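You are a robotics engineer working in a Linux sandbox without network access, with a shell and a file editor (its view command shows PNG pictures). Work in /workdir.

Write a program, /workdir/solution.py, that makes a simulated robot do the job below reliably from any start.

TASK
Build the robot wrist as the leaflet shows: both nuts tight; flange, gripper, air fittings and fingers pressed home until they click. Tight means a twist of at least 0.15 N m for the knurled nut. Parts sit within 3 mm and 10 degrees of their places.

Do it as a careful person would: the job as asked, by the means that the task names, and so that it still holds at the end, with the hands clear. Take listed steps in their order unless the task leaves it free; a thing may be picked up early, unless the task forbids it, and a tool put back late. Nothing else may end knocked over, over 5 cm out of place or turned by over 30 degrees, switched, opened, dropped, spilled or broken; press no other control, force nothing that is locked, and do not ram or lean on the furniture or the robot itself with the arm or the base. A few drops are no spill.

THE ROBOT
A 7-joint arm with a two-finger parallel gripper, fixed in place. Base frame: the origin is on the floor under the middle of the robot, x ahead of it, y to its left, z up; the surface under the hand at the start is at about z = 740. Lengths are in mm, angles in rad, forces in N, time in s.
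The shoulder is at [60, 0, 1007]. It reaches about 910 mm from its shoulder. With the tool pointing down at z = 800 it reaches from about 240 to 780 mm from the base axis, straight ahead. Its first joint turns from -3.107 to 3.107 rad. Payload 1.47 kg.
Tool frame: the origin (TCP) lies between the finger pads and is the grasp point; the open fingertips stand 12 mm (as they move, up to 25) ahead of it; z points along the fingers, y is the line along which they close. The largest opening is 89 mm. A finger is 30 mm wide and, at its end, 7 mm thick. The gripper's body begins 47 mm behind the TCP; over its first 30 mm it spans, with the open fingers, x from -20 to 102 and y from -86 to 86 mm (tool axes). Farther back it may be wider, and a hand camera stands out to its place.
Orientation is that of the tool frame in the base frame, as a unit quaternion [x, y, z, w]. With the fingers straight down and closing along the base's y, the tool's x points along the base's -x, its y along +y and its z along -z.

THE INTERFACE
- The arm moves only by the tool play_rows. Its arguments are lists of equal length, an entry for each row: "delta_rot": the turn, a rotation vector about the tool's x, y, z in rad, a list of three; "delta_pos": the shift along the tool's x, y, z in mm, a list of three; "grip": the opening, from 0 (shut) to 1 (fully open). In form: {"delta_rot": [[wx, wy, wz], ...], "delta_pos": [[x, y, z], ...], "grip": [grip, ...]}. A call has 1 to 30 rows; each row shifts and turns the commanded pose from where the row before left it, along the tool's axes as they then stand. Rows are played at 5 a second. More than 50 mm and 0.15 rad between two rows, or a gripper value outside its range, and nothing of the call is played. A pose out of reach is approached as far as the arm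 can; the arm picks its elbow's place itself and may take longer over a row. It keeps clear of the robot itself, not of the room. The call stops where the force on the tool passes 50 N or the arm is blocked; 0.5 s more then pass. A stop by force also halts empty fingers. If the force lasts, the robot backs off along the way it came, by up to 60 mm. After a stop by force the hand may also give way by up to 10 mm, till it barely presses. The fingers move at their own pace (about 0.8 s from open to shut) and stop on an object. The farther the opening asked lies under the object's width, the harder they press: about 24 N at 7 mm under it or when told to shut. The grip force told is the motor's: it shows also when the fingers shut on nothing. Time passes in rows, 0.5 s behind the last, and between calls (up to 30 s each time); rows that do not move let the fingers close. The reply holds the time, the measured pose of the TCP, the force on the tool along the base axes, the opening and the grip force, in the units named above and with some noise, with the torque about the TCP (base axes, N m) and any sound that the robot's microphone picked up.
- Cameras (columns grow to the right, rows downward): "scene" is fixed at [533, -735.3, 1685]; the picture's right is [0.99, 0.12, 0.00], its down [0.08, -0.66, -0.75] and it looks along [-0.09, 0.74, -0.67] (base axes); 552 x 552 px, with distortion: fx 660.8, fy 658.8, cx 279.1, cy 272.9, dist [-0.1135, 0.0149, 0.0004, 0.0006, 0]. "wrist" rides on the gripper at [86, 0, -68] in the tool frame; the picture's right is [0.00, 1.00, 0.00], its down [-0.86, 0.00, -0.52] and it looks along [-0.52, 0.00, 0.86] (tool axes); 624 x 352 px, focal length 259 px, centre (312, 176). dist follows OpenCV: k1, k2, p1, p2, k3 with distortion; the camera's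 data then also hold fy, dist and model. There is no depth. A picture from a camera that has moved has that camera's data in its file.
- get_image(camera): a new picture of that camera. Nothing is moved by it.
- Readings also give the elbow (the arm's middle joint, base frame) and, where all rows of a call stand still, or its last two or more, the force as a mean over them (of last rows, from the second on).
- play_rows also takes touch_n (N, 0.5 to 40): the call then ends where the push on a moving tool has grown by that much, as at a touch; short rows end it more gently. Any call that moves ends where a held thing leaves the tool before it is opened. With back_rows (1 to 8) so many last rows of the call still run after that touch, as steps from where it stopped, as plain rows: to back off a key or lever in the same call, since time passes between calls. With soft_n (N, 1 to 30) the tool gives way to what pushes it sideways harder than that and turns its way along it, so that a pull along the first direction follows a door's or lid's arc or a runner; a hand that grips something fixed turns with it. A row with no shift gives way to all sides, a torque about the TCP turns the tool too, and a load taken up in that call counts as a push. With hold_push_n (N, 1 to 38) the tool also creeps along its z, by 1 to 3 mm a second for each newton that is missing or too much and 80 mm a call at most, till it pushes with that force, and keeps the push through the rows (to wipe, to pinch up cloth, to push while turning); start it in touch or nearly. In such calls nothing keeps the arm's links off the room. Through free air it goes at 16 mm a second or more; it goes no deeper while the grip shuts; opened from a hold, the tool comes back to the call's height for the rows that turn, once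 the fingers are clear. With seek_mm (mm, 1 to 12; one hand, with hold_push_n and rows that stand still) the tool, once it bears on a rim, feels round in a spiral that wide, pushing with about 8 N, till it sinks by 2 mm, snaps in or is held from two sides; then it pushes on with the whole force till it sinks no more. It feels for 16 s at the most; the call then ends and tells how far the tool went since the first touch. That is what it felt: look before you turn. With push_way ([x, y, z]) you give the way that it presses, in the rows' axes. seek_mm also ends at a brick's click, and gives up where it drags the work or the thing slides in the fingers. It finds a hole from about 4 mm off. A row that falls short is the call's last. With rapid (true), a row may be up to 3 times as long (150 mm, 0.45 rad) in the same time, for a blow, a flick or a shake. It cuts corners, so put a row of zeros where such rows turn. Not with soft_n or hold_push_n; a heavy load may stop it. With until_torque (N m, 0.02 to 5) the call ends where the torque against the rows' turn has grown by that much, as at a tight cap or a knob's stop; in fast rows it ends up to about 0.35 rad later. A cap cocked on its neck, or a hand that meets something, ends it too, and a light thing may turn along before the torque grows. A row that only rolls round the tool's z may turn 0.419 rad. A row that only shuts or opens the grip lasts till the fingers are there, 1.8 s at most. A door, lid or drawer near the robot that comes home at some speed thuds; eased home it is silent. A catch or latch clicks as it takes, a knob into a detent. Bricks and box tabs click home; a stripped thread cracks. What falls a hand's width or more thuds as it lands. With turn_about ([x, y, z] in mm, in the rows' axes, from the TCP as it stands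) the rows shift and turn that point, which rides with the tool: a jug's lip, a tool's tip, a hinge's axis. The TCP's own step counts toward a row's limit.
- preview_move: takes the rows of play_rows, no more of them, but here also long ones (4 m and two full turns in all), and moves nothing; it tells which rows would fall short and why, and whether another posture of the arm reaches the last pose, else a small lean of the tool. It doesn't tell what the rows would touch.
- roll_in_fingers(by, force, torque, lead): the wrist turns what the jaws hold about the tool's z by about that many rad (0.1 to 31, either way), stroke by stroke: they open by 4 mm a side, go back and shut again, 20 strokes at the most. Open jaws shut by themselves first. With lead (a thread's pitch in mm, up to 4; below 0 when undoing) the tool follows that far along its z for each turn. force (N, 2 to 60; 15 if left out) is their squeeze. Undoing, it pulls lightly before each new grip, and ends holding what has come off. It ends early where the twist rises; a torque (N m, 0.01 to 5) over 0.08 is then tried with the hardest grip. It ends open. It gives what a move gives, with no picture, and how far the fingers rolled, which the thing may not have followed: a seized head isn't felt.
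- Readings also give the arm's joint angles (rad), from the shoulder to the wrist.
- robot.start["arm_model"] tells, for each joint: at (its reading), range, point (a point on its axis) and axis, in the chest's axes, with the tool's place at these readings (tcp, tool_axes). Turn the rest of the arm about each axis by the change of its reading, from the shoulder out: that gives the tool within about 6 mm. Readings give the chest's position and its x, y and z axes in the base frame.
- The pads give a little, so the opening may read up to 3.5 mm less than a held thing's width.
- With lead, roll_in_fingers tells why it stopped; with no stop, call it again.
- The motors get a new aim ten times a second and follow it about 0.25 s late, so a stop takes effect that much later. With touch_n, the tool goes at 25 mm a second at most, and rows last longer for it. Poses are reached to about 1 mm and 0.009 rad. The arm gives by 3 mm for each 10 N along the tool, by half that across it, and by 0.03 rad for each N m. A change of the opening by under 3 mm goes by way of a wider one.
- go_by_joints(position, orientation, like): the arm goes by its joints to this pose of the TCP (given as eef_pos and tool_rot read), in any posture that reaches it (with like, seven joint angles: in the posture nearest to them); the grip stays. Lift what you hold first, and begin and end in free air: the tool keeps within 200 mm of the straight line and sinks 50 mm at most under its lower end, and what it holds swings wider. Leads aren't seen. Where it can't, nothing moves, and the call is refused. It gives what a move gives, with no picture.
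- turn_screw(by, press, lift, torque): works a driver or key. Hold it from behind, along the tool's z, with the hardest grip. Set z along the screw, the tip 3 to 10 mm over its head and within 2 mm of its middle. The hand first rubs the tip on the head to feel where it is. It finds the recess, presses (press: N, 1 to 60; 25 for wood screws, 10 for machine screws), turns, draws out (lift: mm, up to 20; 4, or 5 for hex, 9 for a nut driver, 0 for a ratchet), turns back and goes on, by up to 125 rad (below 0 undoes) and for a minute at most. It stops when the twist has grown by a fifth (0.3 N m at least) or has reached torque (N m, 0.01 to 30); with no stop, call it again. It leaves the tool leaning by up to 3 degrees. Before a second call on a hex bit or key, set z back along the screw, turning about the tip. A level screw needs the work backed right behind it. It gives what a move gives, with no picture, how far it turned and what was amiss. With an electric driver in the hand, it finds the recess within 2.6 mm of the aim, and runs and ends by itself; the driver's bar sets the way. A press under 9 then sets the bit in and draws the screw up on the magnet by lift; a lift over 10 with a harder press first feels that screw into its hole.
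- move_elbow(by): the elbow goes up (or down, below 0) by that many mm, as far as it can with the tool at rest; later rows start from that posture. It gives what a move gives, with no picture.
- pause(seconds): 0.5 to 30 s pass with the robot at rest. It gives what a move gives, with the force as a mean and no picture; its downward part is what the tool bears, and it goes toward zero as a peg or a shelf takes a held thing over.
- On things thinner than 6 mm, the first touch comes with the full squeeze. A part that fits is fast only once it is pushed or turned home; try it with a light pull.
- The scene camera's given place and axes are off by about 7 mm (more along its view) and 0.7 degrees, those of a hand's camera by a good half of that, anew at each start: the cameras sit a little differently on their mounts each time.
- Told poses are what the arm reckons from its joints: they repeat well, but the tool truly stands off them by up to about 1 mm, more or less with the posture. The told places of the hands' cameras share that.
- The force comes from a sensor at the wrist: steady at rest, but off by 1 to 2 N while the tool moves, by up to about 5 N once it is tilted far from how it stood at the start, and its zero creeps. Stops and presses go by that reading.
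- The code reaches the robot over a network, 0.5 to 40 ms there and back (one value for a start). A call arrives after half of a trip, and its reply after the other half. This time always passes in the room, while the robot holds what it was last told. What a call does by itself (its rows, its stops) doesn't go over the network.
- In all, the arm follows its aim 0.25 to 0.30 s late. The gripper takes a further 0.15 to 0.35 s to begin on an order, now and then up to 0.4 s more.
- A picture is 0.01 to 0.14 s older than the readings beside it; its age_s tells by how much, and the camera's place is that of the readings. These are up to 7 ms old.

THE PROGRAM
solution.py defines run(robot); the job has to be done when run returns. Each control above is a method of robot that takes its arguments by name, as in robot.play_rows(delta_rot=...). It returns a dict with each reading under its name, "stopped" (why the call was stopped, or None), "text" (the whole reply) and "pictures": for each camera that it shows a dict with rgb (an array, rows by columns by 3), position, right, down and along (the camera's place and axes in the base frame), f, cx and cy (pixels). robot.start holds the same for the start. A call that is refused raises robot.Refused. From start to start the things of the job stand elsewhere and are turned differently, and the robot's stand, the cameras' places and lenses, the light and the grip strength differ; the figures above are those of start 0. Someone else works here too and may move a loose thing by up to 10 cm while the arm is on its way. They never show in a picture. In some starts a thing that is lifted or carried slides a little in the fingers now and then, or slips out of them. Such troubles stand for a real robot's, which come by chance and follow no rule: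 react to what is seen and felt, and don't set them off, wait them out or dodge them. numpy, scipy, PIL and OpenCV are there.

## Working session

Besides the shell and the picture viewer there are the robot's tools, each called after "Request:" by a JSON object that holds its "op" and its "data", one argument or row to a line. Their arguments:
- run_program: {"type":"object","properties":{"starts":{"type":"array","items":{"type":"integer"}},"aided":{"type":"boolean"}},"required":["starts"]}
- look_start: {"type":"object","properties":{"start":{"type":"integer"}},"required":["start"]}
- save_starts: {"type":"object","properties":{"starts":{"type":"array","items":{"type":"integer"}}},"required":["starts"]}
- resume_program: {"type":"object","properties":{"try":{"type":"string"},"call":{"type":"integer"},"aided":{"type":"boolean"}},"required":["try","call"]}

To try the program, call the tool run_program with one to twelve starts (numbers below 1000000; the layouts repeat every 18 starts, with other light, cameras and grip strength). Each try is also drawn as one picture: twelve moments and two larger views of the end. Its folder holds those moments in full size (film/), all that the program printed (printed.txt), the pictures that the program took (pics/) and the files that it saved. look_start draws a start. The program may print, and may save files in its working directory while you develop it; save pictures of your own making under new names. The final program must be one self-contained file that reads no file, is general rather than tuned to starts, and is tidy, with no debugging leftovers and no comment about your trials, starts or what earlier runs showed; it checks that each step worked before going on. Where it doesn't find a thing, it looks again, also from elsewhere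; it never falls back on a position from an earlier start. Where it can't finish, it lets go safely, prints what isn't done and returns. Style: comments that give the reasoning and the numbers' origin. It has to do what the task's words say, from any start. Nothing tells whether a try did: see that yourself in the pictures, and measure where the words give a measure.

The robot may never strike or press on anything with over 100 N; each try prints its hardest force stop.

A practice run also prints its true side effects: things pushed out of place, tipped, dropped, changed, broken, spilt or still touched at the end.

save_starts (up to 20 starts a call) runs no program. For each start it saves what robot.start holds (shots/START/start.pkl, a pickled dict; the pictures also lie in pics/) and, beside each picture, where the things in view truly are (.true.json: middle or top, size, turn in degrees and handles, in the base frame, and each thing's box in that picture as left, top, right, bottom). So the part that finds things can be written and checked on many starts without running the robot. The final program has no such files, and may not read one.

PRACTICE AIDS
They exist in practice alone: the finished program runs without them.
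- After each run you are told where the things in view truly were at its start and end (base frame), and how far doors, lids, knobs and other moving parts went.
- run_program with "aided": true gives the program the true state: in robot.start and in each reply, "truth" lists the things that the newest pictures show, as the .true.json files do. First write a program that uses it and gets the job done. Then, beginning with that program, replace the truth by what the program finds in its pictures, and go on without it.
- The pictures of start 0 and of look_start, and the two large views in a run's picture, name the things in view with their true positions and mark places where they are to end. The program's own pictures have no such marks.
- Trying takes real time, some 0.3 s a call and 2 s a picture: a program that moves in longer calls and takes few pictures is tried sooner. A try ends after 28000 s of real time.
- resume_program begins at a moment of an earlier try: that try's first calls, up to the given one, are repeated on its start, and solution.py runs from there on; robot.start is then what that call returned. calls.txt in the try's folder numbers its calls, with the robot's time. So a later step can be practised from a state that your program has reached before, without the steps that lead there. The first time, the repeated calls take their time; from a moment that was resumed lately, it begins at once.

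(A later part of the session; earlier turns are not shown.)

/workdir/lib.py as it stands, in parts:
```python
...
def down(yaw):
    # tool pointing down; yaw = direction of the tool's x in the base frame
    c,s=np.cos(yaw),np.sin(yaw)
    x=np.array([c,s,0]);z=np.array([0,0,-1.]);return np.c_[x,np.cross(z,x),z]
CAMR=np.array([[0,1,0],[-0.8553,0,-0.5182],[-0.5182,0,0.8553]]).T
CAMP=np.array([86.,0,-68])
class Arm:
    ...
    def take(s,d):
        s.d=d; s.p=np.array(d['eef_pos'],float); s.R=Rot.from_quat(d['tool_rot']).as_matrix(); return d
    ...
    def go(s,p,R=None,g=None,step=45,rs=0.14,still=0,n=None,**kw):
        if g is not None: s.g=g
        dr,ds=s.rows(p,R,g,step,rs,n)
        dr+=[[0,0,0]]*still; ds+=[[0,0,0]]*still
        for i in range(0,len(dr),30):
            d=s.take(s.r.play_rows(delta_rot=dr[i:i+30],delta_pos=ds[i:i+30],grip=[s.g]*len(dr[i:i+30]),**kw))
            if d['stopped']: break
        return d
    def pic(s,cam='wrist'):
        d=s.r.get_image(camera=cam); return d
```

```bash
cd /workdir && ls runs runs/002_start0 runs/002_start0/pics && cat runs/002_start0/calls.txt && head -c 3500 runs/002_start0/printed.txt
```

```text
runs:
002_start0

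runs/002_start0:
calls.txt
film
film.png
pics
printed.txt
solution.py

runs/002_start0/pics:
000_scene.json
000_scene.png
000_wrist.json
000_wrist.png
002_wrist.json
002_wrist.png
004_wrist.json
004_wrist.png
006_wrist.json
006_wrist.png
009_wrist.json
009_wrist.png
011_wrist.json
011_wrist.png
013_wrist.json
013_wrist.png
016_wrist.json
016_wrist.png
1 2.5 s play_rows
2 2.5 s get_image
3 4.1 s play_rows
4 4.1 s get_image
5 4.9 s play_rows
6 4.9 s get_image
7 5.7 s play_rows
8 5.7 s get_image
9 8.1 s play_rows
10 8.1 s get_image
11 9.1 s play_rows
12 9.1 s get_image
13 10.8 s play_rows
14 10.8 s get_image
['Refused', '_answer', '_n', 'start']
[[-0.54 -0.78  0.32]
 [-0.67  0.63  0.4 ]
 [-0.51  0.   -0.86]]
[ 578.13  357.09 1030.76] t: 2.5
eef_pos: [578.0, 357.6, 1031.5]
tool_rot: [-0.416, 0.87, 0.115, 0.239]
force: [1.3, 0.1, -0.8]
ft_torque: [0.04, 0.12, 0.04]
opening: 88.9
grasp_force: 0.0
joint angles: [2.541, -0.572, -1.759, 1.82, -0.635, 0.723, -3.06]
elbow: [227.1, -52.0, 1248.0]
joints allow a turn about the tool's z of: [6.283, -0.175]
chest position: [-0.0, 0.0, 1007.0]
chest axes: [[1.0, 0.0001, 0.0], [-0.0001, 1.0, 0.0], [0.0, 0.0, 1.0]] dict_keys(['stopped', 'text', 't', 'eef_pos', 'tool_rot', 'force', 'ft_torque', 'opening', 'grasp_force', 'joint angles', 'elbow', "joints allow a turn about the tool's z of", 'chest position', 'chest axes', 'truth', 'pictures']) dict_keys([])
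taken dict_keys(['stopped', 'text', 'taken', 'truth', 'pictures'])
[ 603.62  556.84 1012.96] t: 4.1
eef_pos: [595.4, 494.3, 1018.7]
tool_rot: [-0.418, 0.869, 0.115, 0.239]
force: [1.2, 0.1, -0.7]
ft_torque: [0.02, 0.12, 0.04]
opening: 88.9
grasp_force: 0.0
joint angles: [3.061, -1.124, -1.597, 1.318, -1.326, 1.152, -2.756]
elbow: [328.0, 30.9, 1131.8]
out of reach, approached as far as the arm can: row 4 (row 4: joint 1 at its end (1 is at the shoulder); short by 23.0 mm and 0.0 rad)
joints allow a turn about the tool's z of: [5.76, -0.175]
chest position: [-0.1, 0.0, 1007.0]
chest axes: [[1.0, 0.0, 0.0], [0.0, 1.0, 0.0], [0.0, 0.0, 1.0]] dict_keys(['stopped', 'text', 't', 'eef_pos', 'tool_rot', 'force', 'ft_torque', 'opening', 'grasp_force', 'joint angles', 'elbow', 'out of reach, approached as far as the arm can', "joints allow a turn about the tool's z of", 'chest position', 'chest axes', 'truth', 'pictures']) dict_keys([])
taken dict_keys(['stopped', 'text', 'taken', 'truth', 'pictures'])
[ 685.57  491.19 1012.96] t: 4.9
eef_pos: [596.7, 493.2, 1018.5]
tool_rot: [-0.419, 0.868, 0.115, 0.239]
force: [1.1, 0.0, -0.8]
ft_torque: [0.05, 0.11, 0.05]
opening: 88.9
grasp_force: 0.1
joint angles: [3.06, -1.145, -1.573, 1.314, -1.351, 1.171, -2.756]
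elbow: [330.0, 31.1, 1128.0]
out of reach, approached as far as the arm can: row 1 (row 1: joint 1 at its end (1 is at the shoulder); short by 29.0 mm and 0.0 rad)
joints allow a turn about the tool's z of: [5.76, -0.175]
chest position: [-0.1, 0.0, 1007.0]
chest axes: [[1.0, 0.0, 0.0], [0.0, 1.0, 0.0], [0.0, 0.0, 1.0]] dict_keys(['stopped', 'text', 't', 'eef_pos', 'tool_rot', 'force', 'ft_torque', 'opening', 'grasp_force', 'joint angles', 'elbow', 'out of reach, approached as far as the arm can', "joints allow a turn about the tool's z of", 'chest position', 'chest axes', 'truth', 'pictures']) dict_keys([])
taken dict_keys(['stopped', 'text', 'taken', 'truth', 'pictures'])
[ 767.51  425.54 1012.96] t: 5.7
eef_pos: [604.1, 489.9, 1018.2]
tool_rot: [-0.419, 0.868, 0.115, 0.239]
force: [0.9, 0.3, -0.5]
ft_torque: [-0.01, 0.09, 0.02]
opening: 88.9
grasp_force: 0.0
joint angles: [3.063, -1.15, -1.576, 1.293, -1.347, 1.173, -2.777]
elbow: [330.8, 30.9, 1127.1]
out of reach, approached as far as the arm can: row 1 (row 1: joint 1 at its end (1 is at the shoulder); short by 28.0 mm and 0.0 rad)
joints allow a turn about the tool's z of: [5.76, -0.175]
chest position: [-0.1, 0.0, 1007.0]
chest axes: [[1.0, 0.0, 0.0], [0.0, 1.0, 0.0], [0.0, 0.0, 1.0]] dict_keys(['stopped', 'text', 't', 'eef_pos', 'tool_rot', 'force', 'ft_torque', 'opening', 'grasp_force', 'joint angles', 'elbow', 'out of reach, approached as far as the arm 
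```

View /workdir/runs/002_start0/film.png

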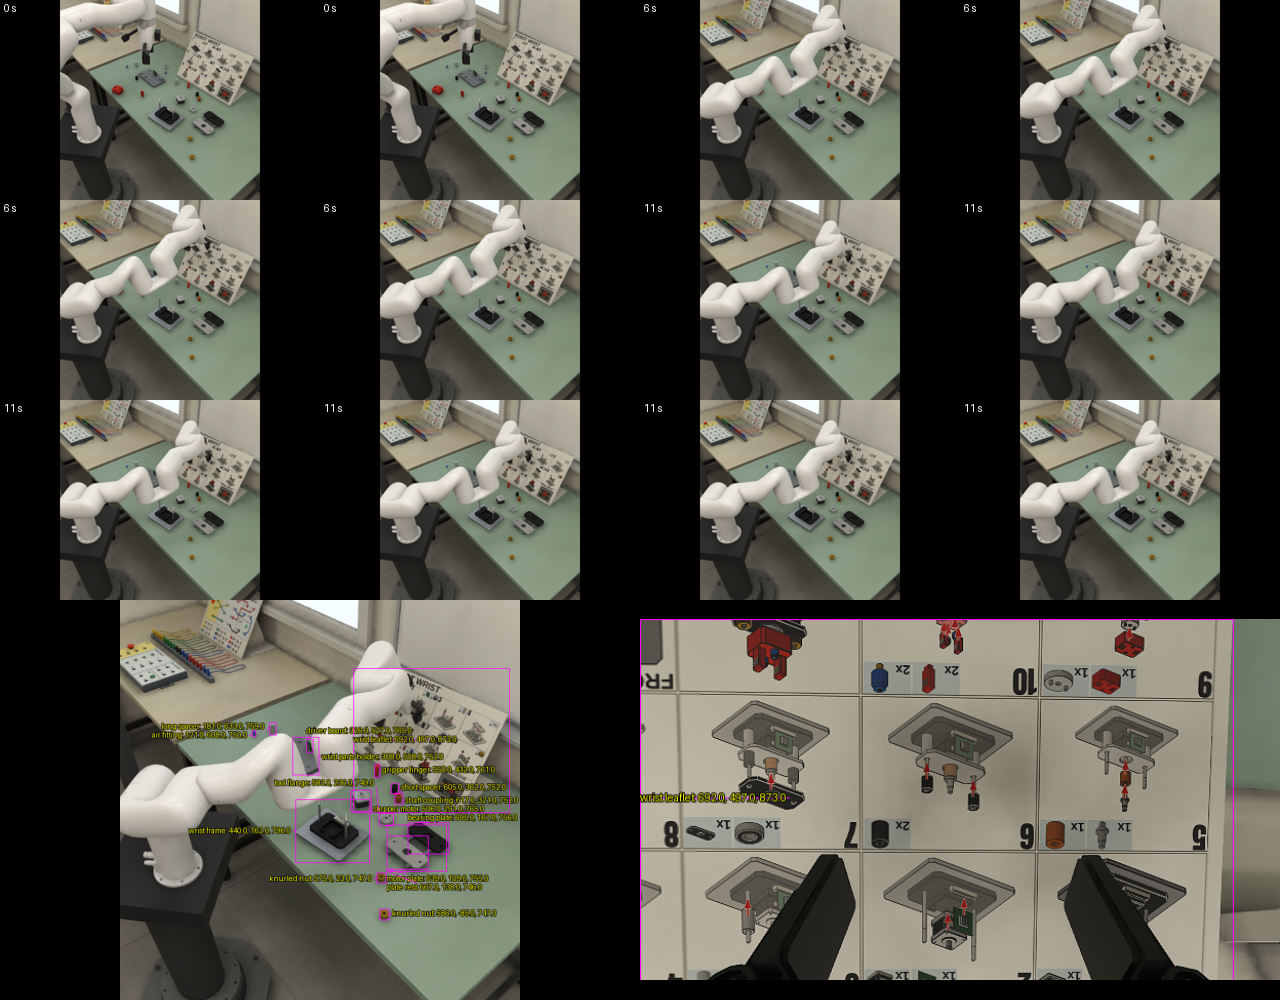

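```bash
cd /workdir && python3 -c "
import cv2, numpy as np
ims=[cv2.resize(cv2.imread(f'runs/002_start0/pics/{i:03d}_wrist.png')[::-1,::-1],None,fx=2.4,fy=2.4,interpolation=cv2.INTER_CUBIC) for i in (4,11)]
cv2.imwrite('tmp/a.png',np.vstack(ims))
"
```

```text
(no output)
```

View /workdir/tmp/a.png

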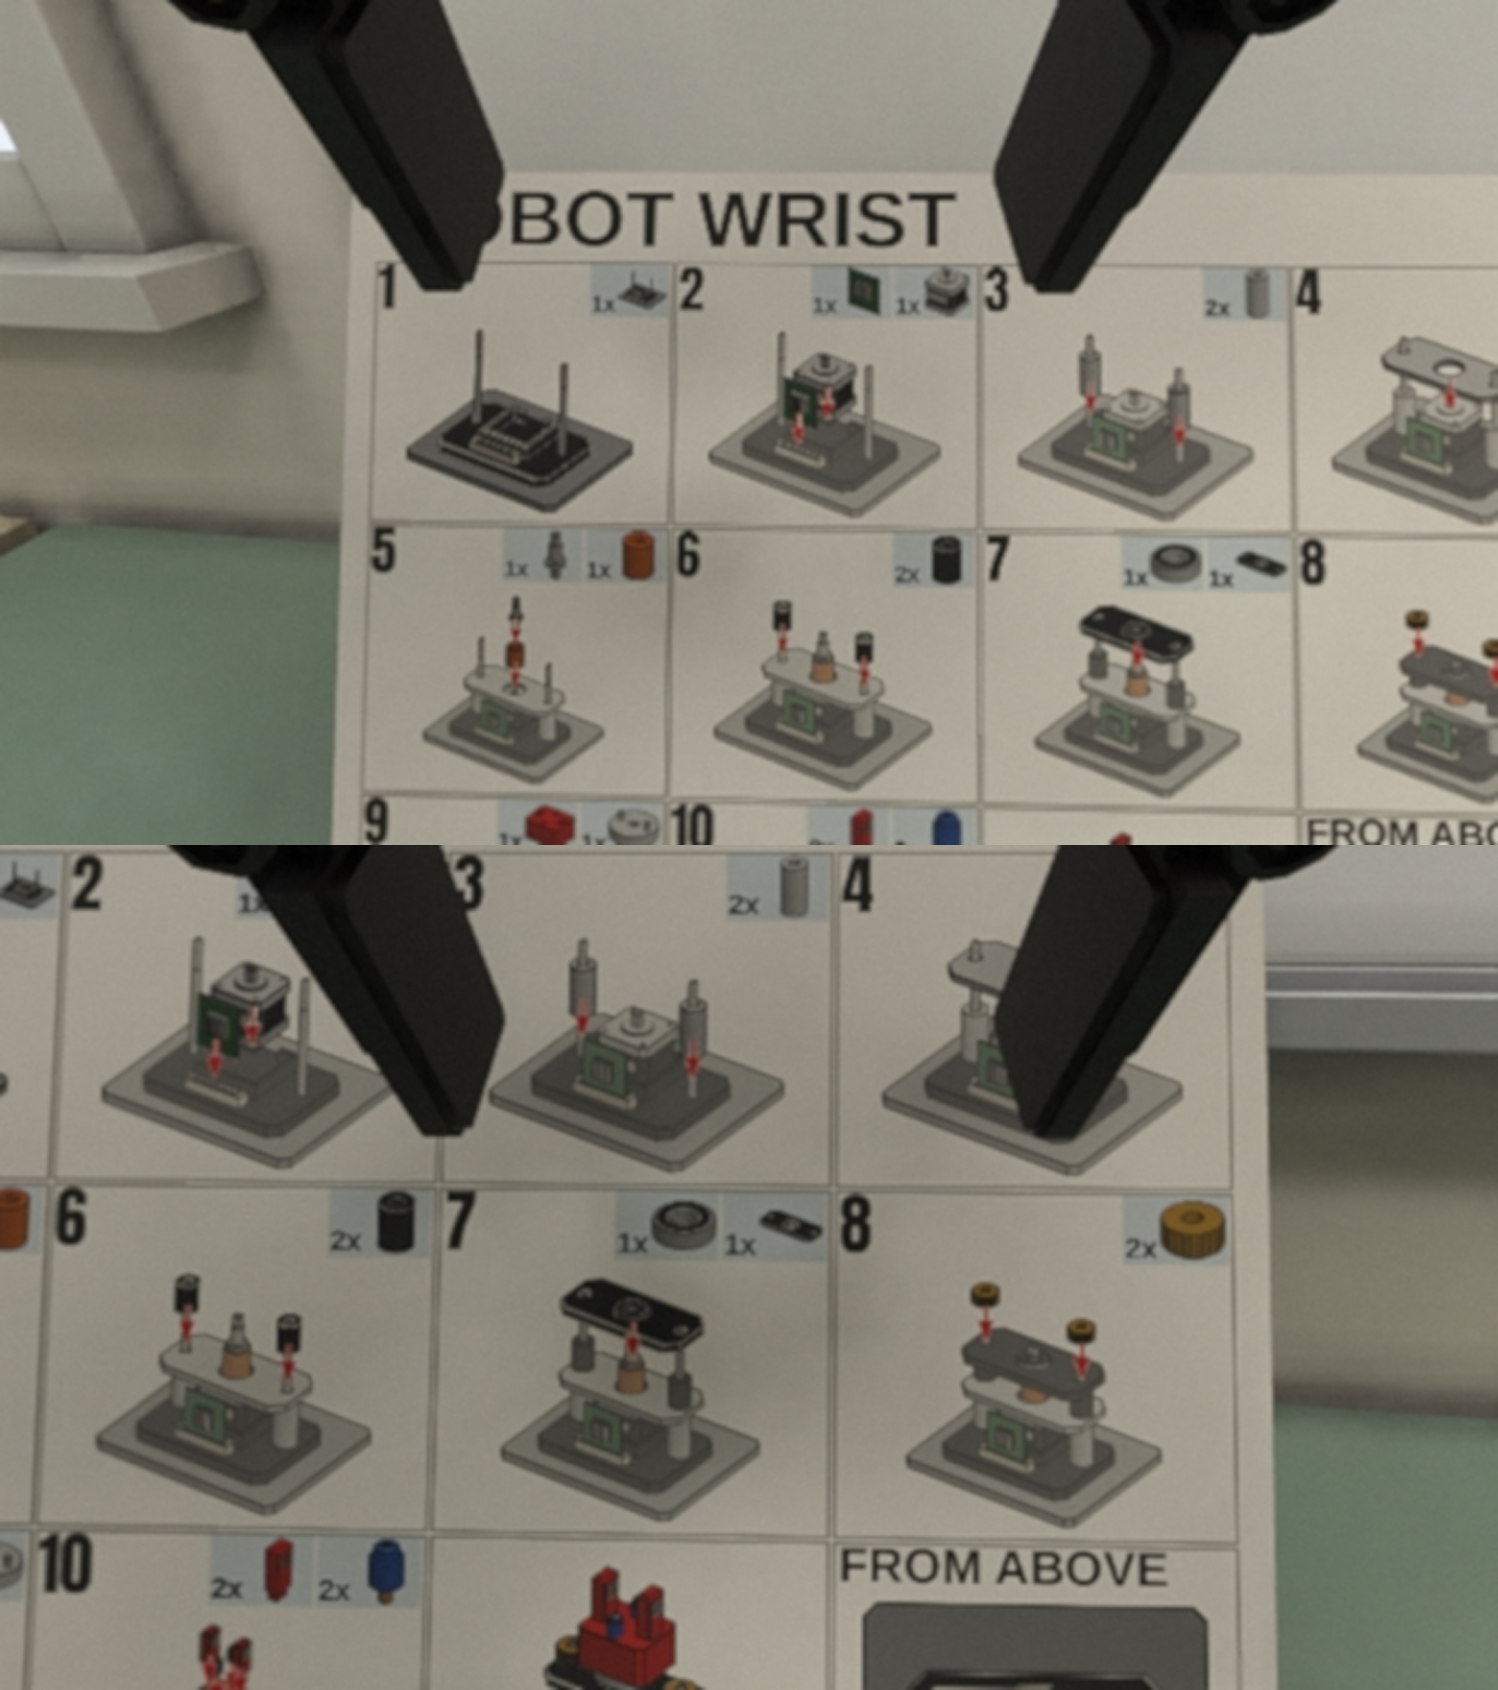

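```bash
cd /workdir && cat >> lib.py <<'EOF'

class Kin:
    def __init__(s,start):
        m=start['arm_model']; s.q0=np.array(m['at']); s.lim=np.array(m['range'])
        ch=np.array(start['chest position'])
        s.pt=np.array(m['point'])+ch; s.ax=np.array(m['axis']); s.ax/=np.linalg.norm(s.ax,axis=1)[:,None]
        s.tcp=np.array(m['tcp'])+ch; s.R0=np.array(m['tool_axes']).T
    def fk(s,q):
        R=np.eye(3);t=np.zeros(3);P=[];A=[]
        for i in range(7):
            P.append(R@s.pt[i]+t);A.append(R@s.ax[i])
            Ri=cv2.Rodrigues(s.ax[i]*(q[i]-s.q0[i]))[0]
            t=t+R@(s.pt[i]-Ri@s.pt[i]);R=R@Ri
        return R@s.tcp+t,R@s.R0,np.array(P),np.array(A)
    def ik(s,p,R,q=None):
        p=np.array(p,float)
        az=np.arctan2(p[1],p[0]-60)
        yaw=np.arctan2(R[1,0],R[0,0])
        if q is None: q=np.array([az,0.3,0,1.3,0,1.0,np.clip((az-yaw+np.pi)%(2*np.pi)-np.pi,-3,3)])
        q=np.array(q,float)
        for it in range(100):
            t,Rt,P,A=s.fk(q)
            e=np.r_[(p-t)/300,cv2.Rodrigues(R@Rt.T)[0].ravel()]
            J=np.vstack([np.cross(A,t-P).T/300,A.T])
            J=np.vstack([J,[0,0,.02,0,0,0,0]]); e7=np.r_[e,-.02*q[2]]
            dq=np.linalg.solve(J.T@J+1e-5*np.eye(7),J.T@e7)
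            dq*=min(1,0.3/max(1e-9,np.abs(dq).max()))
            q=np.clip(q+dq,s.lim[:,0]+.02,s.lim[:,1]-.02)
            if np.abs(dq).max()<1e-4: break
        return q,np.linalg.norm(e[:3])*300,np.linalg.norm(e[3:])
def goj(a,p,R):
    k=a.__dict__.setdefault('kin',Kin(a.r.start if 'arm_model' in a.r.start else pickle.load(open('/workdir/shots/0/start.pkl','rb'))))
    q,ep,er=k.ik(p,R)
    if ep>1: print('IK',ep,er)
    d=a.take(a.r.go_by_joints(position=list(map(float,p)),orientation=Rot.from_matrix(R).as_quat().tolist(),like=q.tolist()))
    return d
EOF
python3 -c "
from lib import *
st=pickle.load(open('shots/0/start.pkl','rb'))
k=Kin(st)
print(k.fk(np.zeros(7)))
for s in (1,5,14):
    s1=pickle.load(open(f'shots/{s}/start.pkl','rb'))
    print(k.fk(s1['arm_model']['at'])[0],s1['eef_pos'], s1['joint angles'], Kin(s1).fk(np.zeros(7))[2][[0,3,4,6]].ravel())
for z in (750,800,900,1000):
  for r in (300,400,600,750,780,800,820,850): print(z,r,k.ik([r,0,z],down(0)))
import json
for s in (2,3,9,16):
    T=json.load(open(f'shots/{s}/pics/000_scene.true.json'))['things']
    print(s,[(t['name'],t['centre'],round(np.hypot(t['centre'][0]-60,t['centre'][1]))) for t in T if np.hypot(*t['centre'][:2])>790])
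"
```

```text
(array([ -41.21,    0.05, 1889.17]), array([[-1., -0., -0.],
       [ 0., -1., -0.],
       [-0., -0.,  1.]]), array([[  59.9 ,    0.  , 1007.  ],
       [  59.9 ,    0.  , 1007.  ],
       [  59.85,   -0.04, 1300.  ],
       [ 112.36,   -0.04, 1299.98],
       [  34.83,    0.04, 1642.46],
       [  34.83,    0.04, 1642.46],
       [ -41.18,    0.02, 1739.37]]), array([[ 0.,  0.,  1.],
       [-0.,  1.,  0.],
       [-0., -0.,  1.],
       [-0.,  1.,  0.],
       [-0., -0.,  1.],
       [ 0.,  1.,  0.],
       [-0., -0.,  1.]]))
[ 421.99    7.98 1076.79] [422.0, 7.8, 1076.7] [1.351, -0.805, -0.876, 2.07, -0.59, 1.644, -2.532] [  59.9    -0.2  1007.    112.35   -0.22 1300.03   34.85   -0.26 1642.57  -41.17   -0.22 1739.58]
[ 460.41   57.21 1045.42] [460.6, 57.1, 1045.2] [1.52, -0.668, -1.038, 2.044, -0.565, 1.492, -2.499] [  59.9    -0.1  1007.    112.47   -0.07 1299.94   34.94   -0.04 1642.39  -41.07    0.02 1739.45]
[ 419.19  -90.18 1108.17] [419.2, -90.0, 1108.2] [-1.628, -0.766, 0.885, 1.948, 0.569, 1.714, 2.327] [  60.1    -0.1  1007.1   112.61   -0.17 1300.06   35.09   -0.2  1642.55  -40.91   -0.16 1739.6 ]
750 300 (array([-0.  , -0.19, -0.  ,  3.06,  0.  ,  0.28, -0.  ]), np.float64(0.0125376746488379), np.float64(0.0))
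750 400 (array([-0.  ,  0.09, -0.  ,  2.72,  0.  ,  0.34, -0.  ]), np.float64(0.010271985770883117), np.float64(0.0))
750 600 (array([-0.  ,  0.56, -0.  ,  1.95,  0.  ,  0.63, -0.  ]), np.float64(0.009268655530759888), np.float64(0.0))
750 750 (array([-0.  ,  1.05,  0.  ,  1.06,  0.  ,  1.03, -0.  ]), np.float64(0.00535461283629578), np.float64(0.0))
750 780 (array([-0.  ,  1.28,  0.  ,  0.64,  0.  ,  1.22, -0.  ]), np.float64(7.297109588228832e-05), np.float64(0.0))
750 800 (array([-0.  ,  1.28,  0.  ,  0.64,  0.  ,  1.22, -0.  ]), np.float64(15.689333901641362), np.float64(0.00011582079358861789))
750 820 (array([-0.  ,  1.34,  0.  ,  0.53,  0.  ,  1.27, -0.  ]), np.float64(37.54208176254017), np.float64(0.00024293774410939547))
750 850 (array([-0.  ,  1.39,  0.  ,  0.44,  0.  ,  1.32, -0.  ]), np.float64(70.65307540980427), np.float64(0.0010131148582102744))
800 300 (array([-0.  , -0.48, -0.  ,  3.04,  0.  ,  0.58, -0.  ]), np.float64(0.00013814115765459152), np.float64(0.0))
800 400 (array([-0.  , -0.09, -0.  ,  2.71,  0.  ,  0.53, -0.  ]), np.float64(0.0007185659758316764), np.float64(0.0))
800 600 (array([-0.  ,  0.45, -0.  ,  1.95,  0.  ,  0.74, -0.  ]), np.float64(0.0009377454355169973), np.float64(0.0))
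800 750 (array([-0.  ,  0.98, -0.  ,  1.05,  0.  ,  1.12, -0.  ]), np.float64(0.00020931970263556124), np.float64(0.0))
800 780 (array([-0.  ,  1.22,  0.  ,  0.61,  0.  ,  1.31, -0.  ]), np.float64(2.2322034538620608e-05), np.float64(0.0))
800 800 (array([-0.  ,  1.29,  0.  ,  0.48,  0.  ,  1.37, -0.  ]), np.float64(20.274585487041545), np.float64(0.00017467681176657927))
800 820 (array([-0.  ,  1.33,  0.  ,  0.41,  0.  ,  1.4 , -0.  ]), np.float64(42.69105814270527), np.float64(0.0017703404054175576))
800 850 (array([-0.  ,  1.38,  0.  ,  0.33,  0.  ,  1.43, -0.  ]), np.float64(70.52804867338097), np.float64(0.0006480960237984374))
900 300 (array([-0.  , -0.79, -0.  ,  2.88,  0.  ,  1.05, -0.  ]), np.float64(0.0028919420844185782), np.float64(0.0))
900 400 (array([-0.  , -0.35, -0.  ,  2.6 ,  0.  ,  0.9 , -0.  ]), np.float64(0.0041227877409570094), np.float64(0.0))
900 600 (array([-0.  ,  0.3 , -0.  ,  1.86,  0.  ,  0.98, -0.  ]), np.float64(0.004847807266779165), np.float64(0.0))
900 750 (array([-0.  ,  0.91, -0.  ,  0.89,  0.  ,  1.35, -0.  ]), np.float64(4.7058016577321095e-06), np.float64(0.0))
900 780 (array([-0.  ,  1.24,  0.  ,  0.29,  0.  ,  1.61, -0.  ]), np.float64(13.259337962513678), np.float64(0.00010292656716545175))
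900 800 (array([-0.  ,  1.27,  0.  ,  0.24,  0.  ,  1.63, -0.  ]), np.float64(31.47339071240212), np.float64(0.0002066975088322974))
900 820 (array([-0.  ,  1.3 ,  0.  ,  0.21,  0.  ,  1.64, -0.  ]), np.float64(50.299188427542376), np.float64(0.0003498193115936886))
900 850 (array([-0.  ,  1.32,  0.  ,  0.17,  0.  ,  1.65, -0.  ]), np.float64(79.07289778157946), np.float64(0.0007197895427983877))
1000 300 (array([-0.  , -0.86, -0.  ,  2.63,  0.  ,  1.37, -0.  ]), np.float64(2.927709467841752e-06), np.float64(0.0))
1000 400 (array([-0.  , -0.46, -0.  ,  2.39,  0.  ,  1.22, -0.  ]), np.float64(0.001090463842652748), np.float64(0.0))
1000 600 (array([-0.  ,  0.22, -0.  ,  1.67,  0.  ,  1.25, -0.  ]), np.float64(7.483560865215824e-06), np.float64(0.0))
1000 750 (array([-0.  ,  1.14,  0.  ,  0.18,  0.  ,  1.82, -0.  ]), np.float64(10.893794441659718), np.float64(6.629601808348752e-05))
1000 780 (array([-0.  ,  1.2 ,  0.  ,  0.1 , -0.  ,  1.83, -0.  ]), np.float64(37.1911387873738), np.float64(0.0050271738564923955))
1000 800 (array([-0.  ,  1.21,  0.  ,  0.1 , -0.  ,  1.77, -0.  ]), np.float64(44.050263458145864), np.float64(0.05120177219535853))
1000 820 (array([-0.  ,  1.22,  0.  ,  0.1 , -0.  ,  1.74, -0.  ]), np.float64(58.26788450008965), np.float64(0.06911876668250815))
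1000 850 (array([-0.  ,  1.23,  0.  ,  0.1 , -0.  ,  1.7 , -0.  ]), np.float64(79.73274104992056), np.float64(0.09594583084067973))
2 [('knurled nut', [828.0, 148.0, 747.0], 782)]
3 [('long spacer', [548.0, 618.0, 759.0], 787), ('bearing plate', [810.0, 93.0, 756.0], 756), ('knurled nut', [839.0, -43.0, 747.0], 780)]
9 [('knurled nut', [805.0, 83.0, 747.0], 750)]
16 [('bearing plate', [757.0, 241.0, 756.0], 737), ('knurled nut', [885.0, 60.0, 747.0], 827)]
```

Request:
{"op": "save_starts", "data": {
  "starts": [18,19,20,21,22,23,24,25,26,27,28,29,30,31,32,33,34,35,52,70]
}}

```text
shots/18: start.pkl, pics/000_scene.true.json, pics/000_wrist.true.json
shots/19: start.pkl, pics/000_scene.true.json, pics/000_wrist.true.json
shots/20: start.pkl, pics/000_scene.true.json, pics/000_wrist.true.json
shots/21: start.pkl, pics/000_scene.true.json, pics/000_wrist.true.json
shots/22: start.pkl, pics/000_scene.true.json, pics/000_wrist.true.json
shots/23: start.pkl, pics/000_scene.true.json, pics/000_wrist.true.json
shots/24: start.pkl, pics/000_scene.true.json, pics/000_wrist.true.json
shots/25: start.pkl, pics/000_scene.true.json, pics/000_wrist.true.json
shots/26: start.pkl, pics/000_scene.true.json, pics/000_wrist.true.json
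shots/27: start.pkl, pics/000_scene.true.json, pics/000_wrist.true.json
shots/28: start.pkl, pics/000_scene.true.json, pics/000_wrist.true.json
shots/29: start.pkl, pics/000_scene.true.json, pics/000_wrist.true.json
shots/30: start.pkl, pics/000_scene.true.json, pics/000_wrist.true.json
shots/31: start.pkl, pics/000_scene.true.json, pics/000_wrist.true.json
shots/32: start.pkl, pics/000_scene.true.json, pics/000_wrist.true.json
shots/33: start.pkl, pics/000_scene.true.json, pics/000_wrist.true.json
shots/34: start.pkl, pics/000_scene.true.json, pics/000_wrist.true.json
shots/35: start.pkl, pics/000_scene.true.json, pics/000_wrist.true.json
shots/52: start.pkl, pics/000_scene.true.json, pics/000_wrist.true.json
shots/70: start.pkl, pics/000_scene.true.json, pics/000_wrist.true.json
```

```bash
cd /workdir && python3 -c "
import pickle, json, numpy as np
for s in [0,18,1,19,3,21,16,34,52,70]:
    d=pickle.load(open(f'shots/{s}/start.pkl','rb'))
    T=json.load(open(f'shots/{s}/pics/000_scene.true.json'))['things']
    print(s,d['eef_pos'],d['pictures']['scene']['position'],[(t['centre'][:2],t['yaw']) for t in T[:3]])
for s in range(18):
    T=json.load(open(f'shots/{s}/pics/000_scene.true.json'))['things']
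    print(s,' '.join('%s:%d'%(t['name'].split()[0][:5],np.hypot(t['centre'][0]-60,t['centre'][1])) for t in T if t['name']=='wrist frame' or not 330<np.hypot(t['centre'][0]-60,t['centre'][1])<700))
"
cat > solution.py <<'EOF'
import sys; sys.path.insert(0,'/workdir')
from lib import *
def run(robot):
    a=Arm(robot)
    A=np.array([478.5,568.6,740]);B=np.array([805.9,306.3,740])
    u=(B-A)/np.linalg.norm(B-A); h=np.array([-u[1],u[0],0]); v=h*0.47+np.array([0,0,.883])
    n=np.cross(u,v)
    al=-n; ri=u; dn=np.cross(al,ri)
    R=np.c_[ri,dn,al]@CAMR.T
    first=True
    for (uu,vv,dist) in [(210,150,260),(370,50,135),(270,50,135),(160,50,135),(60,50,135),(60,135,135),(270,135,135),(370,215,135),(160,215,135),(60,215,135)]:
        c=A+u*uu+v*(vv+20)+n*dist
        p=c-R@CAMP
        if first: 
            goj(a,[450,250,1050],down(0.7)); d=goj(a,p,R); first=False
        d=a.go(p,R)
        print(p,a.p,d['joint angles'],d['stopped'])
        d=a.pic()
    print(d['truth'])
EOF
```

```text
0 [361.4, 148.7, 1133.3] [ 533.  -735.3 1685. ] [([440.0, 162.0], 145.0), ([506.0, 291.0], 115.0), ([326.0, 527.0], -45.0)]
18 [443.1, 78.7, 1077.2] [-248.9  396.2 1605.1] [([440.0, 162.0], 145.0), ([506.0, 291.0], 115.0), ([326.0, 527.0], -45.0)]
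1 [422.0, 7.8, 1076.7] [-462.3  599.6 1804.7] [([479.0, 206.0], -24.0), ([158.0, 526.0], -141.0), ([371.0, 465.0], -47.0)]
19 [386.4, -98.3, 1126.5] [ 427.7  -64.5 1888.3] [([479.0, 206.0], -24.0), ([158.0, 526.0], -141.0), ([371.0, 465.0], -47.0)]
3 [389.9, 364.7, 1103.5] [ 481.4 -223.5 2137.5] [([655.0, 222.0], -122.0), ([193.0, 472.0], -112.0), ([473.0, 432.0], -55.0)]
21 [411.3, 65.7, 1123.5] [-441.   762.1 1592.1] [([655.0, 222.0], -122.0), ([193.0, 472.0], -112.0), ([473.0, 432.0], -55.0)]
16 [202.5, 442.1, 1108.5] [ 412.5   12.3 1821. ] [([655.0, 380.0], -58.0), ([260.0, 605.0], -55.0), ([462.0, 488.0], -41.0)]
34 [347.7, 360.6, 1133.8] [ 723.5  -18.7 1796.9] [([655.0, 380.0], -58.0), ([260.0, 605.0], -55.0), ([462.0, 488.0], -41.0)]
52 [383.9, -77.1, 1056.7] [ 632.4   17.5 1832.7] [([655.0, 380.0], -58.0), ([260.0, 605.0], -55.0), ([462.0, 488.0], -41.0)]
70 [372.6, 135.3, 1049.6] [ 775.7 -450.9 1435.1] [([655.0, 380.0], -58.0), ([260.0, 605.0], -55.0), ([462.0, 488.0], -41.0)]
0 wrist:413 outpu:710
1 wrist:466 shaft:310 gripp:717
2 wrist:559 stepp:289 long:315 knurl:782
3 wrist:635 long:787 beari:755 knurl:780
4 wrist:599 long:722 short:712 outpu:753
5 wrist:381 stepp:327 outpu:704 knurl:714
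6 wrist:602 drive:714 short:716 outpu:710
7 wrist:661 drive:710 short:779
8 wrist:560 short:705 beari:741
9 wrist:487 long:723 knurl:749
10 wrist:586 long:744 knurl:721
11 wrist:448
12 wrist:490 beari:728
13 wrist:479 knurl:704
14 wrist:419 short:261 long:244
15 wrist:558 outpu:317
16 wrist:705 long:720 beari:737 knurl:827
17 wrist:365
```

Request:
{"op": "run_program", "data": {
  "starts": [0],
  "aided": true
}}

```text
start 0: the program ran to its end; ended at 20 s after 22 calls; force stops 0; side effects: none; picture: runs/004_start0/film.png
truly, at the start (base frame, mm): wrist frame middle [440.0, 162.0, 796.0], turned 145.0 degrees; stepper motor middle [506.0, 291.0, 765.0], turned 115.0 degrees; driver board middle [326.0, 527.0, 765.0], turned -45.0 degrees; long spacer middle [475.0, 464.0, 759.0], turned -118.0 degrees; short spacer middle [214.0, 483.0, 752.0], turned -89.0 degrees; long spacer middle [181.0, 633.0, 759.0], turned -113.0 degrees; short spacer middle [605.0, 362.0, 752.0], turned -126.0 degrees; motor plate middle [639.0, 109.0, 755.0], turned -44.0 degrees; bearing plate middle [695.0, 167.0, 756.0], turned -44.0 degrees; shaft coupling middle [617.0, 321.0, 752.0], turned -38.0 degrees; output shaft middle [390.0, 629.0, 759.0], turned -24.0 degrees; ball bearing middle [373.0, 486.0, 763.0], turned -45.0 degrees; knurled nut middle [575.0, 23.0, 747.0], turned -81.0 degrees; knurled nut middle [586.0, -85.0, 747.0], turned 57.0 degrees; tool flange middle [583.0, 236.0, 749.0], turned 39.0 degrees; gripper body middle [123.0, 347.0, 755.0], turned 160.0 degrees
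truly, at the end (base frame, mm): wrist frame middle [439.0, 159.0, 796.0], turned 145.0 degrees; stepper motor middle [541.0, 307.0, 766.0], turned 134.0 degrees; driver board middle [326.0, 527.0, 765.0], turned -45.0 degrees; short spacer middle [214.0, 483.0, 752.0], turned -89.0 degrees; short spacer middle [605.0, 362.0, 752.0], turned -126.0 degrees; motor plate middle [639.0, 109.0, 755.0], turned -44.0 degrees; bearing plate middle [695.0, 167.0, 756.0], turned -44.0 degrees; shaft coupling middle [617.0, 321.0, 752.0], turned -38.0 degrees; ball bearing middle [373.0, 486.0, 763.0], turned -45.0 degrees; knurled nut middle [575.0, 23.0, 747.0], turned -81.0 degrees; knurled nut middle [586.0, -85.0, 747.0], turned 57.0 degrees; tool flange middle [583.0, 236.0, 749.0], turned 39.0 degrees; gripper body middle [123.0, 347.0, 755.0], turned 160.0 degrees; gripper finger middle [281.0, 322.0, 761.0], turned -129.0 degrees; gripper finger middle [550.0, 432.0, 761.0], turned 172.0 degrees; wrist leaflet middle [697.0, 499.0, 873.0], turned -39.0 degrees
4, 0.288, -0.901, 1.246] None
[643.35 518.46 928.84] [641.7 519.8 927.8] [-1.93, -1.583, 1.89, 1.367, 0.183, -1.098, 1.176] None
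[565.31 580.99 928.84] [567.9 578.8 928.7] [-1.677, -1.546, 1.92, 1.532, 0.258, -1.012, 1.121] None
[{'name': 'wrist frame', 'centre': [439.0, 159.0, 796.0], 'size': [160.0, 130.0, 113.0], 'yaw': 145.0, 'tilt': 0, 'foot_top_z': [740.0, 853.0]}, {'name': 'stepper motor', 'centre': [541.0, 307.0, 766.0], 'size': [42.0, 49.0, 51.0], 'yaw': 134.0, 'tilt': 0, 'foot_top_z': [740.0, 791.0]}, {'name': 'driver board', 'centre': [326.0, 527.0, 765.0], 'size': [36.0, 8.0, 42.0], 'yaw': -45.0, 'tilt': 2, 'foot_top_z': [744.0, 786.0]}, {'name': 'long spacer', 'centre': [475.0, 464.0, 759.0], 'size': [18.0, 18.0, 38.0], 'yaw': -118.0, 'tilt': 0, 'foot_top_z': [740.0, 778.0]}, {'name': 'short spacer', 'centre': [214.0, 483.0, 752.0], 'size': [18.0, 18.0, 24.0], 'yaw': -89.0, 'tilt': 0, 'foot_top_z': [740.0, 764.0]}, {'name': 'long spacer', 'centre': [181.0, 633.0, 759.0], 'size': [18.0, 18.0, 38.0], 'yaw': -113.0, 'tilt': 0, 'foot_top_z': [740.0, 778.0]}, {'name': 'short spacer', 'centre': [605.0, 362.0, 752.0], 'size': [18.0, 18.0, 24.0], 'yaw': -126.0, 'tilt': 0, 'foot_top_z': [740.0, 764.0]}, {'name': 'motor plate', 'centre': [639.0, 109.0, 755.0], 'size': [114.0, 52.0, 6.0], 'yaw': -44.0, 'tilt': 0, 'foot_top_z': [752.0, 758.0]}, {'name': 'bearing plate', 'centre': [695.0, 167.0, 756.0], 'size': [114.0, 52.0, 8.0], 'yaw': -44.0, 'tilt': 0, 'foot_top_z': [752.0, 760.0]}, {'name': 'shaft coupling', 'centre': [617.0, 321.0, 752.0], 'size': [20.0, 20.0, 24.0], 'yaw': -38.0, 'tilt': 0, 'foot_top_z': [740.0, 764.0]}, {'name': 'output shaft', 'centre': [390.0, 629.0, 759.0], 'size': [16.0, 16.0, 38.0], 'yaw': -24.0, 'tilt': 0, 'foot_top_z': [740.0, 778.0]}, {'name': 'ball bearing', 'centre': [373.0, 486.0, 763.0], 'size': [26.0, 26.0, 8.0], 'yaw': -45.0, 'tilt': 0, 'foot_top_z': [759.0, 767.0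]}, {'name': 'knurled nut', 'centre': [575.0, 23.0, 747.0], 'size': [22.0, 22.0, 13.0], 'yaw': -81.0, 'tilt': 0, 'foot_top_z': [740.0, 753.0]}, {'name': 'knurled nut', 'centre': [586.0, -85.0, 747.0], 'size': [22.0, 22.0, 13.0], 'yaw': 57.0, 'tilt': 0, 'foot_top_z': [740.0, 753.0]}, {'name': 'tool flange', 'centre': [583.0, 236.0, 749.0], 'size': [40.0, 40.0, 17.0], 'yaw': 39.0, 'tilt': 0, 'foot_top_z': [740.0, 757.0]}, {'name': 'gripper body', 'centre': [123.0, 347.0, 755.0], 'size': [56.0, 46.0, 30.0], 'yaw': 160.0, 'tilt': 0, 'foot_top_z': [740.0, 770.0]}]
```

```bash
cd /workdir && cut -c1-200 runs/004_start0/printed.txt | head -12; ls runs/004_start0/pics/*wrist.png; python3 -c "
import cv2, numpy as np, glob
fs=sorted(glob.glob('runs/004_start0/pics/*wrist.png'))[1:]
ims=[cv2.imread(f) for f in fs]
cv2.imwrite('tmp/a.png',cv2.resize(np.vstack([np.hstack(ims[i:i+2]) for i in (1,3,5)]),None,fx=1.4,fy=1.4,interpolation=cv2.INTER_CUBIC))
"
```

```text
IK 104.44746933549192 0.5112863009901567
[594.26 377.22 930.19] [594.8 377.5 930.2] [-1.782, -1.885, 1.593, 1.941, 0.344, -1.457, 1.653] None
[758.75 326.64 783.14] [625.6 369.6 907.2] [-1.906, -1.827, 1.681, 1.775, 0.339, -1.459, 1.501] stopped in row 3: the arm was blocked; the commanded pose is now the measured one
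[680.71 389.16 783.14] [627.8 372.1 904.7] [-1.916, -1.815, 1.696, 1.752, 0.333, -1.456, 1.477] stopped in row 2: the arm was blocked; the commanded pose is now the measured one
[594.86 457.94 783.14] [618.9 410.1 854.8] [-1.878, -1.82, 1.848, 1.648, 0.415, -1.361, 1.257] stopped in row 4: the arm was blocked (hand on something outside); the commanded pose is now the measured
[516.82 520.47 783.14] [616.2 413.2 856.7] [-1.866, -1.819, 1.852, 1.656, 0.422, -1.356, 1.248] stopped in row 2: the arm was blocked (hand on something outside); the commanded pose is now the measure
[541.8  551.64 858.2 ] [542.1 551.2 857.3] [-1.592, -1.747, 1.913, 1.618, 0.456, -1.075, 1.166] None
[705.69 420.34 858.2 ] [698.  429.8 859.7] [-2.192, -1.819, 1.766, 1.15, 0.34, -1.176, 1.243] stopped in row 5: the arm was blocked (forearm on something outside); the commanded pose is now the measur
[807.24 387.16 928.84] [769.8 401.9 906.8] [-2.681, -1.78, 1.621, 0.424, 0.288, -0.901, 1.246] None
[643.35 518.46 928.84] [641.7 519.8 927.8] [-1.93, -1.583, 1.89, 1.367, 0.183, -1.098, 1.176] None
[565.31 580.99 928.84] [567.9 578.8 928.7] [-1.677, -1.546, 1.92, 1.532, 0.258, -1.012, 1.121] None
[{'name': 'wrist frame', 'centre': [439.0, 159.0, 796.0], 'size': [160.0, 130.0, 113.0], 'yaw': 145.0, 'tilt': 0, 'foot_top_z': [740.0, 853.0]}, {'name': 'stepper motor', 'centre': [541.0, 307.0, 766.
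runs/004_start0/pics/000_wrist.png
runs/004_start0/pics/005_wrist.png
runs/004_start0/pics/007_wrist.png
runs/004_start0/pics/009_wrist.png
runs/004_start0/pics/011_wrist.png
runs/004_start0/pics/013_wrist.png
runs/004_start0/pics/016_wrist.png
runs/004_start0/pics/018_wrist.png
runs/004_start0/pics/020_wrist.png
runs/004_start0/pics/023_wrist.png
runs/004_start0/pics/025_wrist.png
```

View /workdir/tmp/a.png

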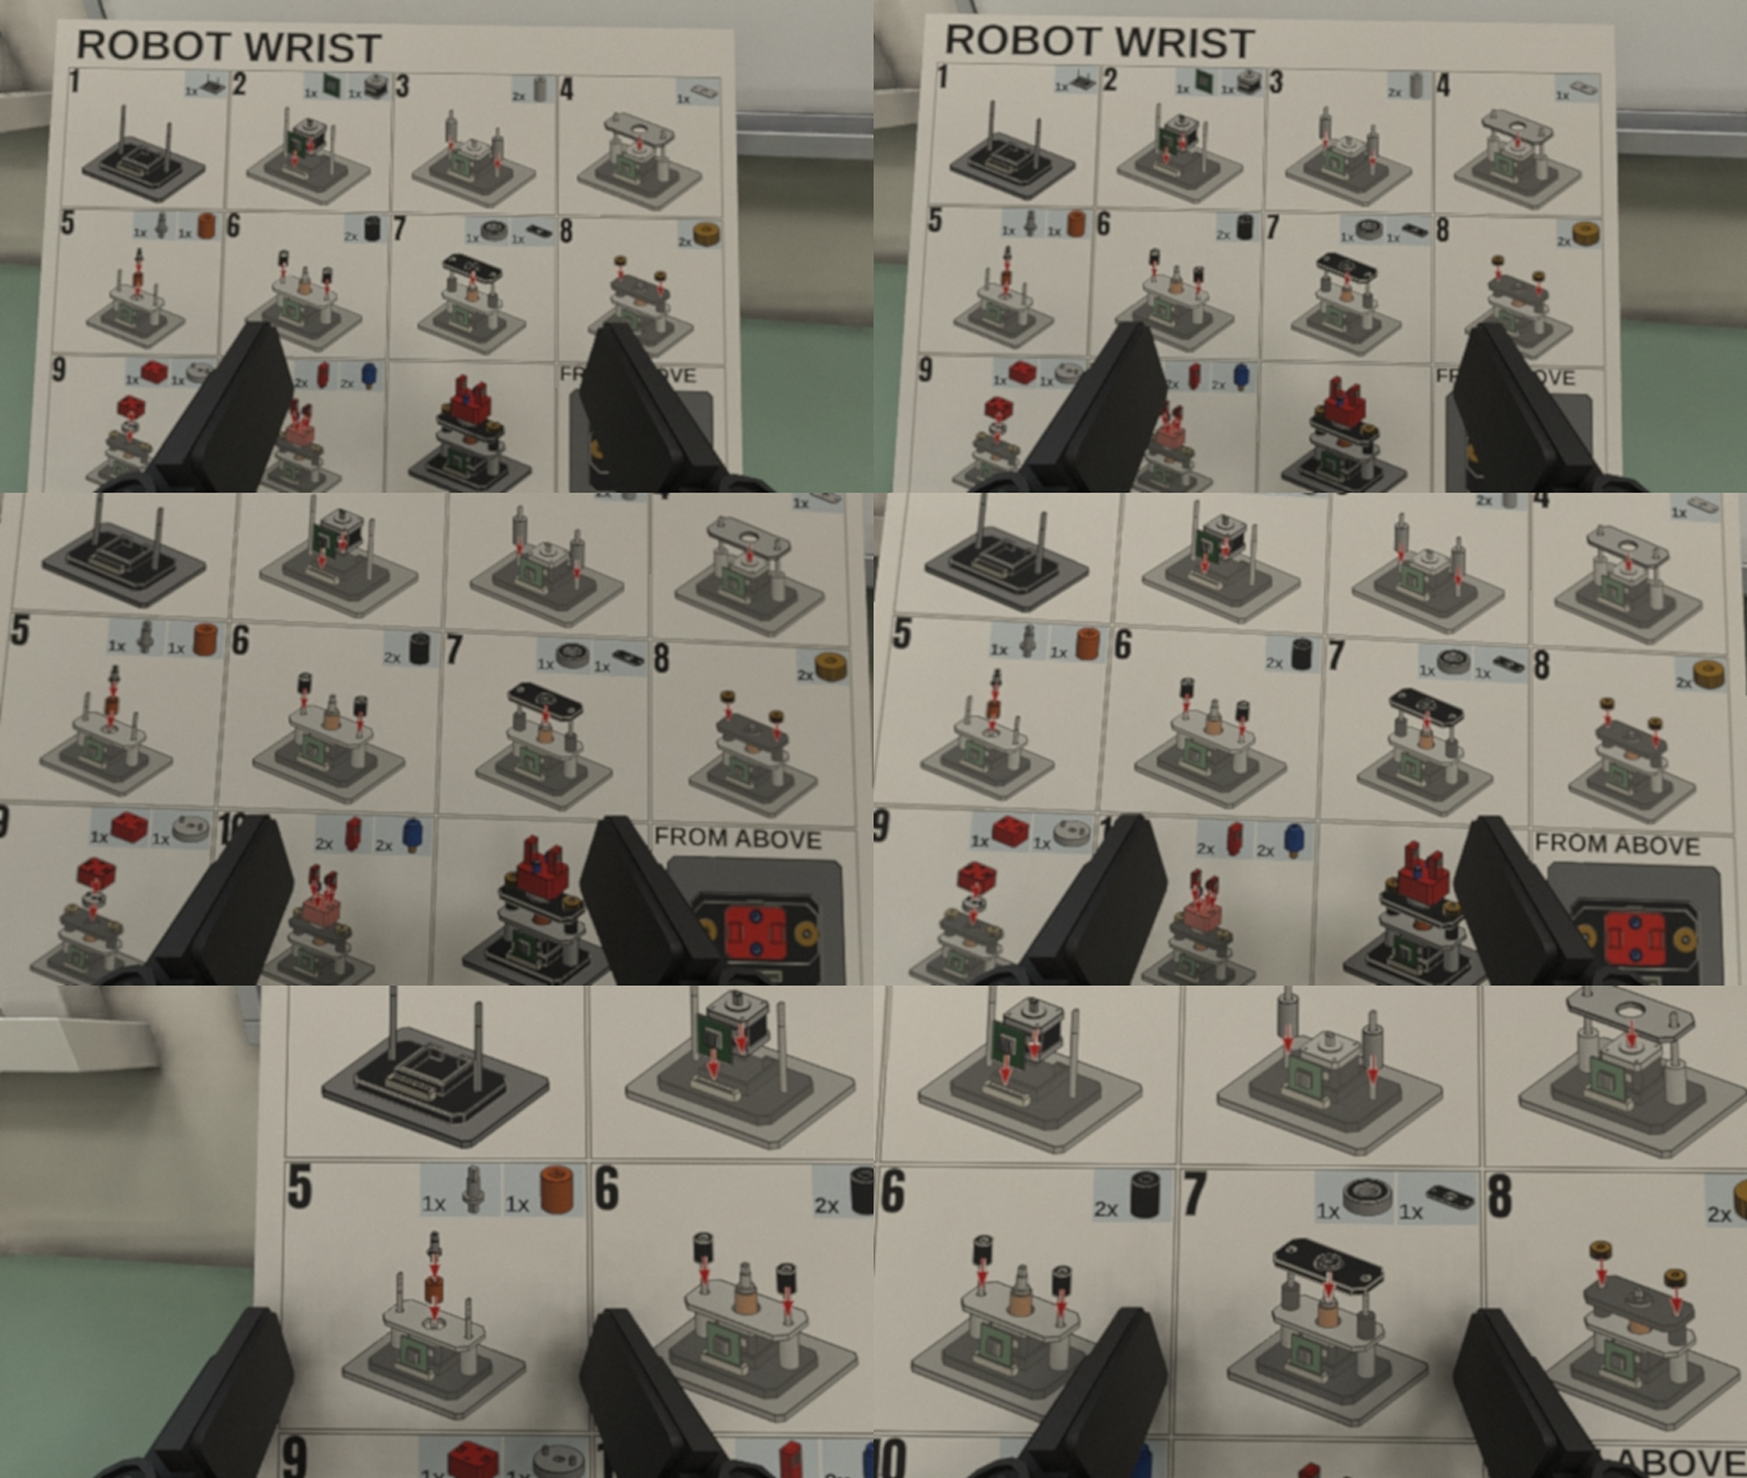

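```bash
cd /workdir && sed -i 's/q=np.array(\[az,0.3,0,1.3,0,1.0,/q=np.array([az,0.3,0,2.0,0,0.8,/' lib.py && cat > solution.py <<'EOF'
import sys; sys.path.insert(0,'/workdir')
from lib import *
def run(robot):
    a=Arm(robot)
    items=[('frame',440,162,853,145),('motor',506,291,791,115),('flange',583,236,757,39),('mplate',639,109,760,-44),('bplate',695,167,760,-44),('nut',575,23,753,0),
      ('coupling',617,321,764,0),('short',605,362,764,0),('long',475,464,778,0),('bearing',373,486,786,-45),('board',326,527,786,-45),('shaft',390,629,778,-24),('fitting',121,608,762,0),('body',123,347,770,160),('finger',281,322,783,-129)]
    d=goj(a,[400,150,1000],down(0.4)); print(d['joint angles'])
    log=[]
    for nm,x,y,top,yw in items:
        az=np.arctan2(y,x-60); yw=np.radians(yw)
        ys=[yw+k*np.pi/2 for k in range(4)]
        ys=[az+(v-az+np.pi)%(2*np.pi)-np.pi for v in ys]
        ys.sort()
        for j,yaw in enumerate(ys):
            if np.hypot(x,y)>650 and abs(yaw-az)>2.4: continue
            if abs(yaw-az)>2.9: continue
            R=down(yaw)
            z=max(top+22,812 if nm in('flange','coupling','short','long') else 0)
            if nm!='frame' and nm in ('motor','flange','mplate','bplate','nut','coupling','short','long','finger'): zs=930
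            else: zs=900
            for off in ((65,20) if j in(1,2) else (25,)):
                p=np.array([x,y,z])-R[:,0]*off
                if nm=='motor' and np.hypot(p[0]-440,p[1]-162)<120: continue
                if off!=20:
                    a.go([a.p[0],a.p[1],zs]); 
                    if abs(Rot.from_matrix(a.R.T@R).as_rotvec()[2])>2: goj(a,[p[0],p[1],zs],R)
                    a.go([p[0],p[1],zs],R)
                    if abs(a.d['joint angles'][2])>0.5 or np.linalg.norm(a.p[:2]-p[:2])>4: goj(a,[p[0],p[1],zs],R)
                d=a.go(p,R,still=1)
                print(nm,j,off,p,a.p,d['joint angles'],d['stopped'])
                d=a.pic(); log.append((nm,j,off,d['pictures']['wrist'],d['truth'],a.p,a.R))
    pickle.dump(log,open('closeups.pkl','wb'))
EOF
```

```text
(no output)
```

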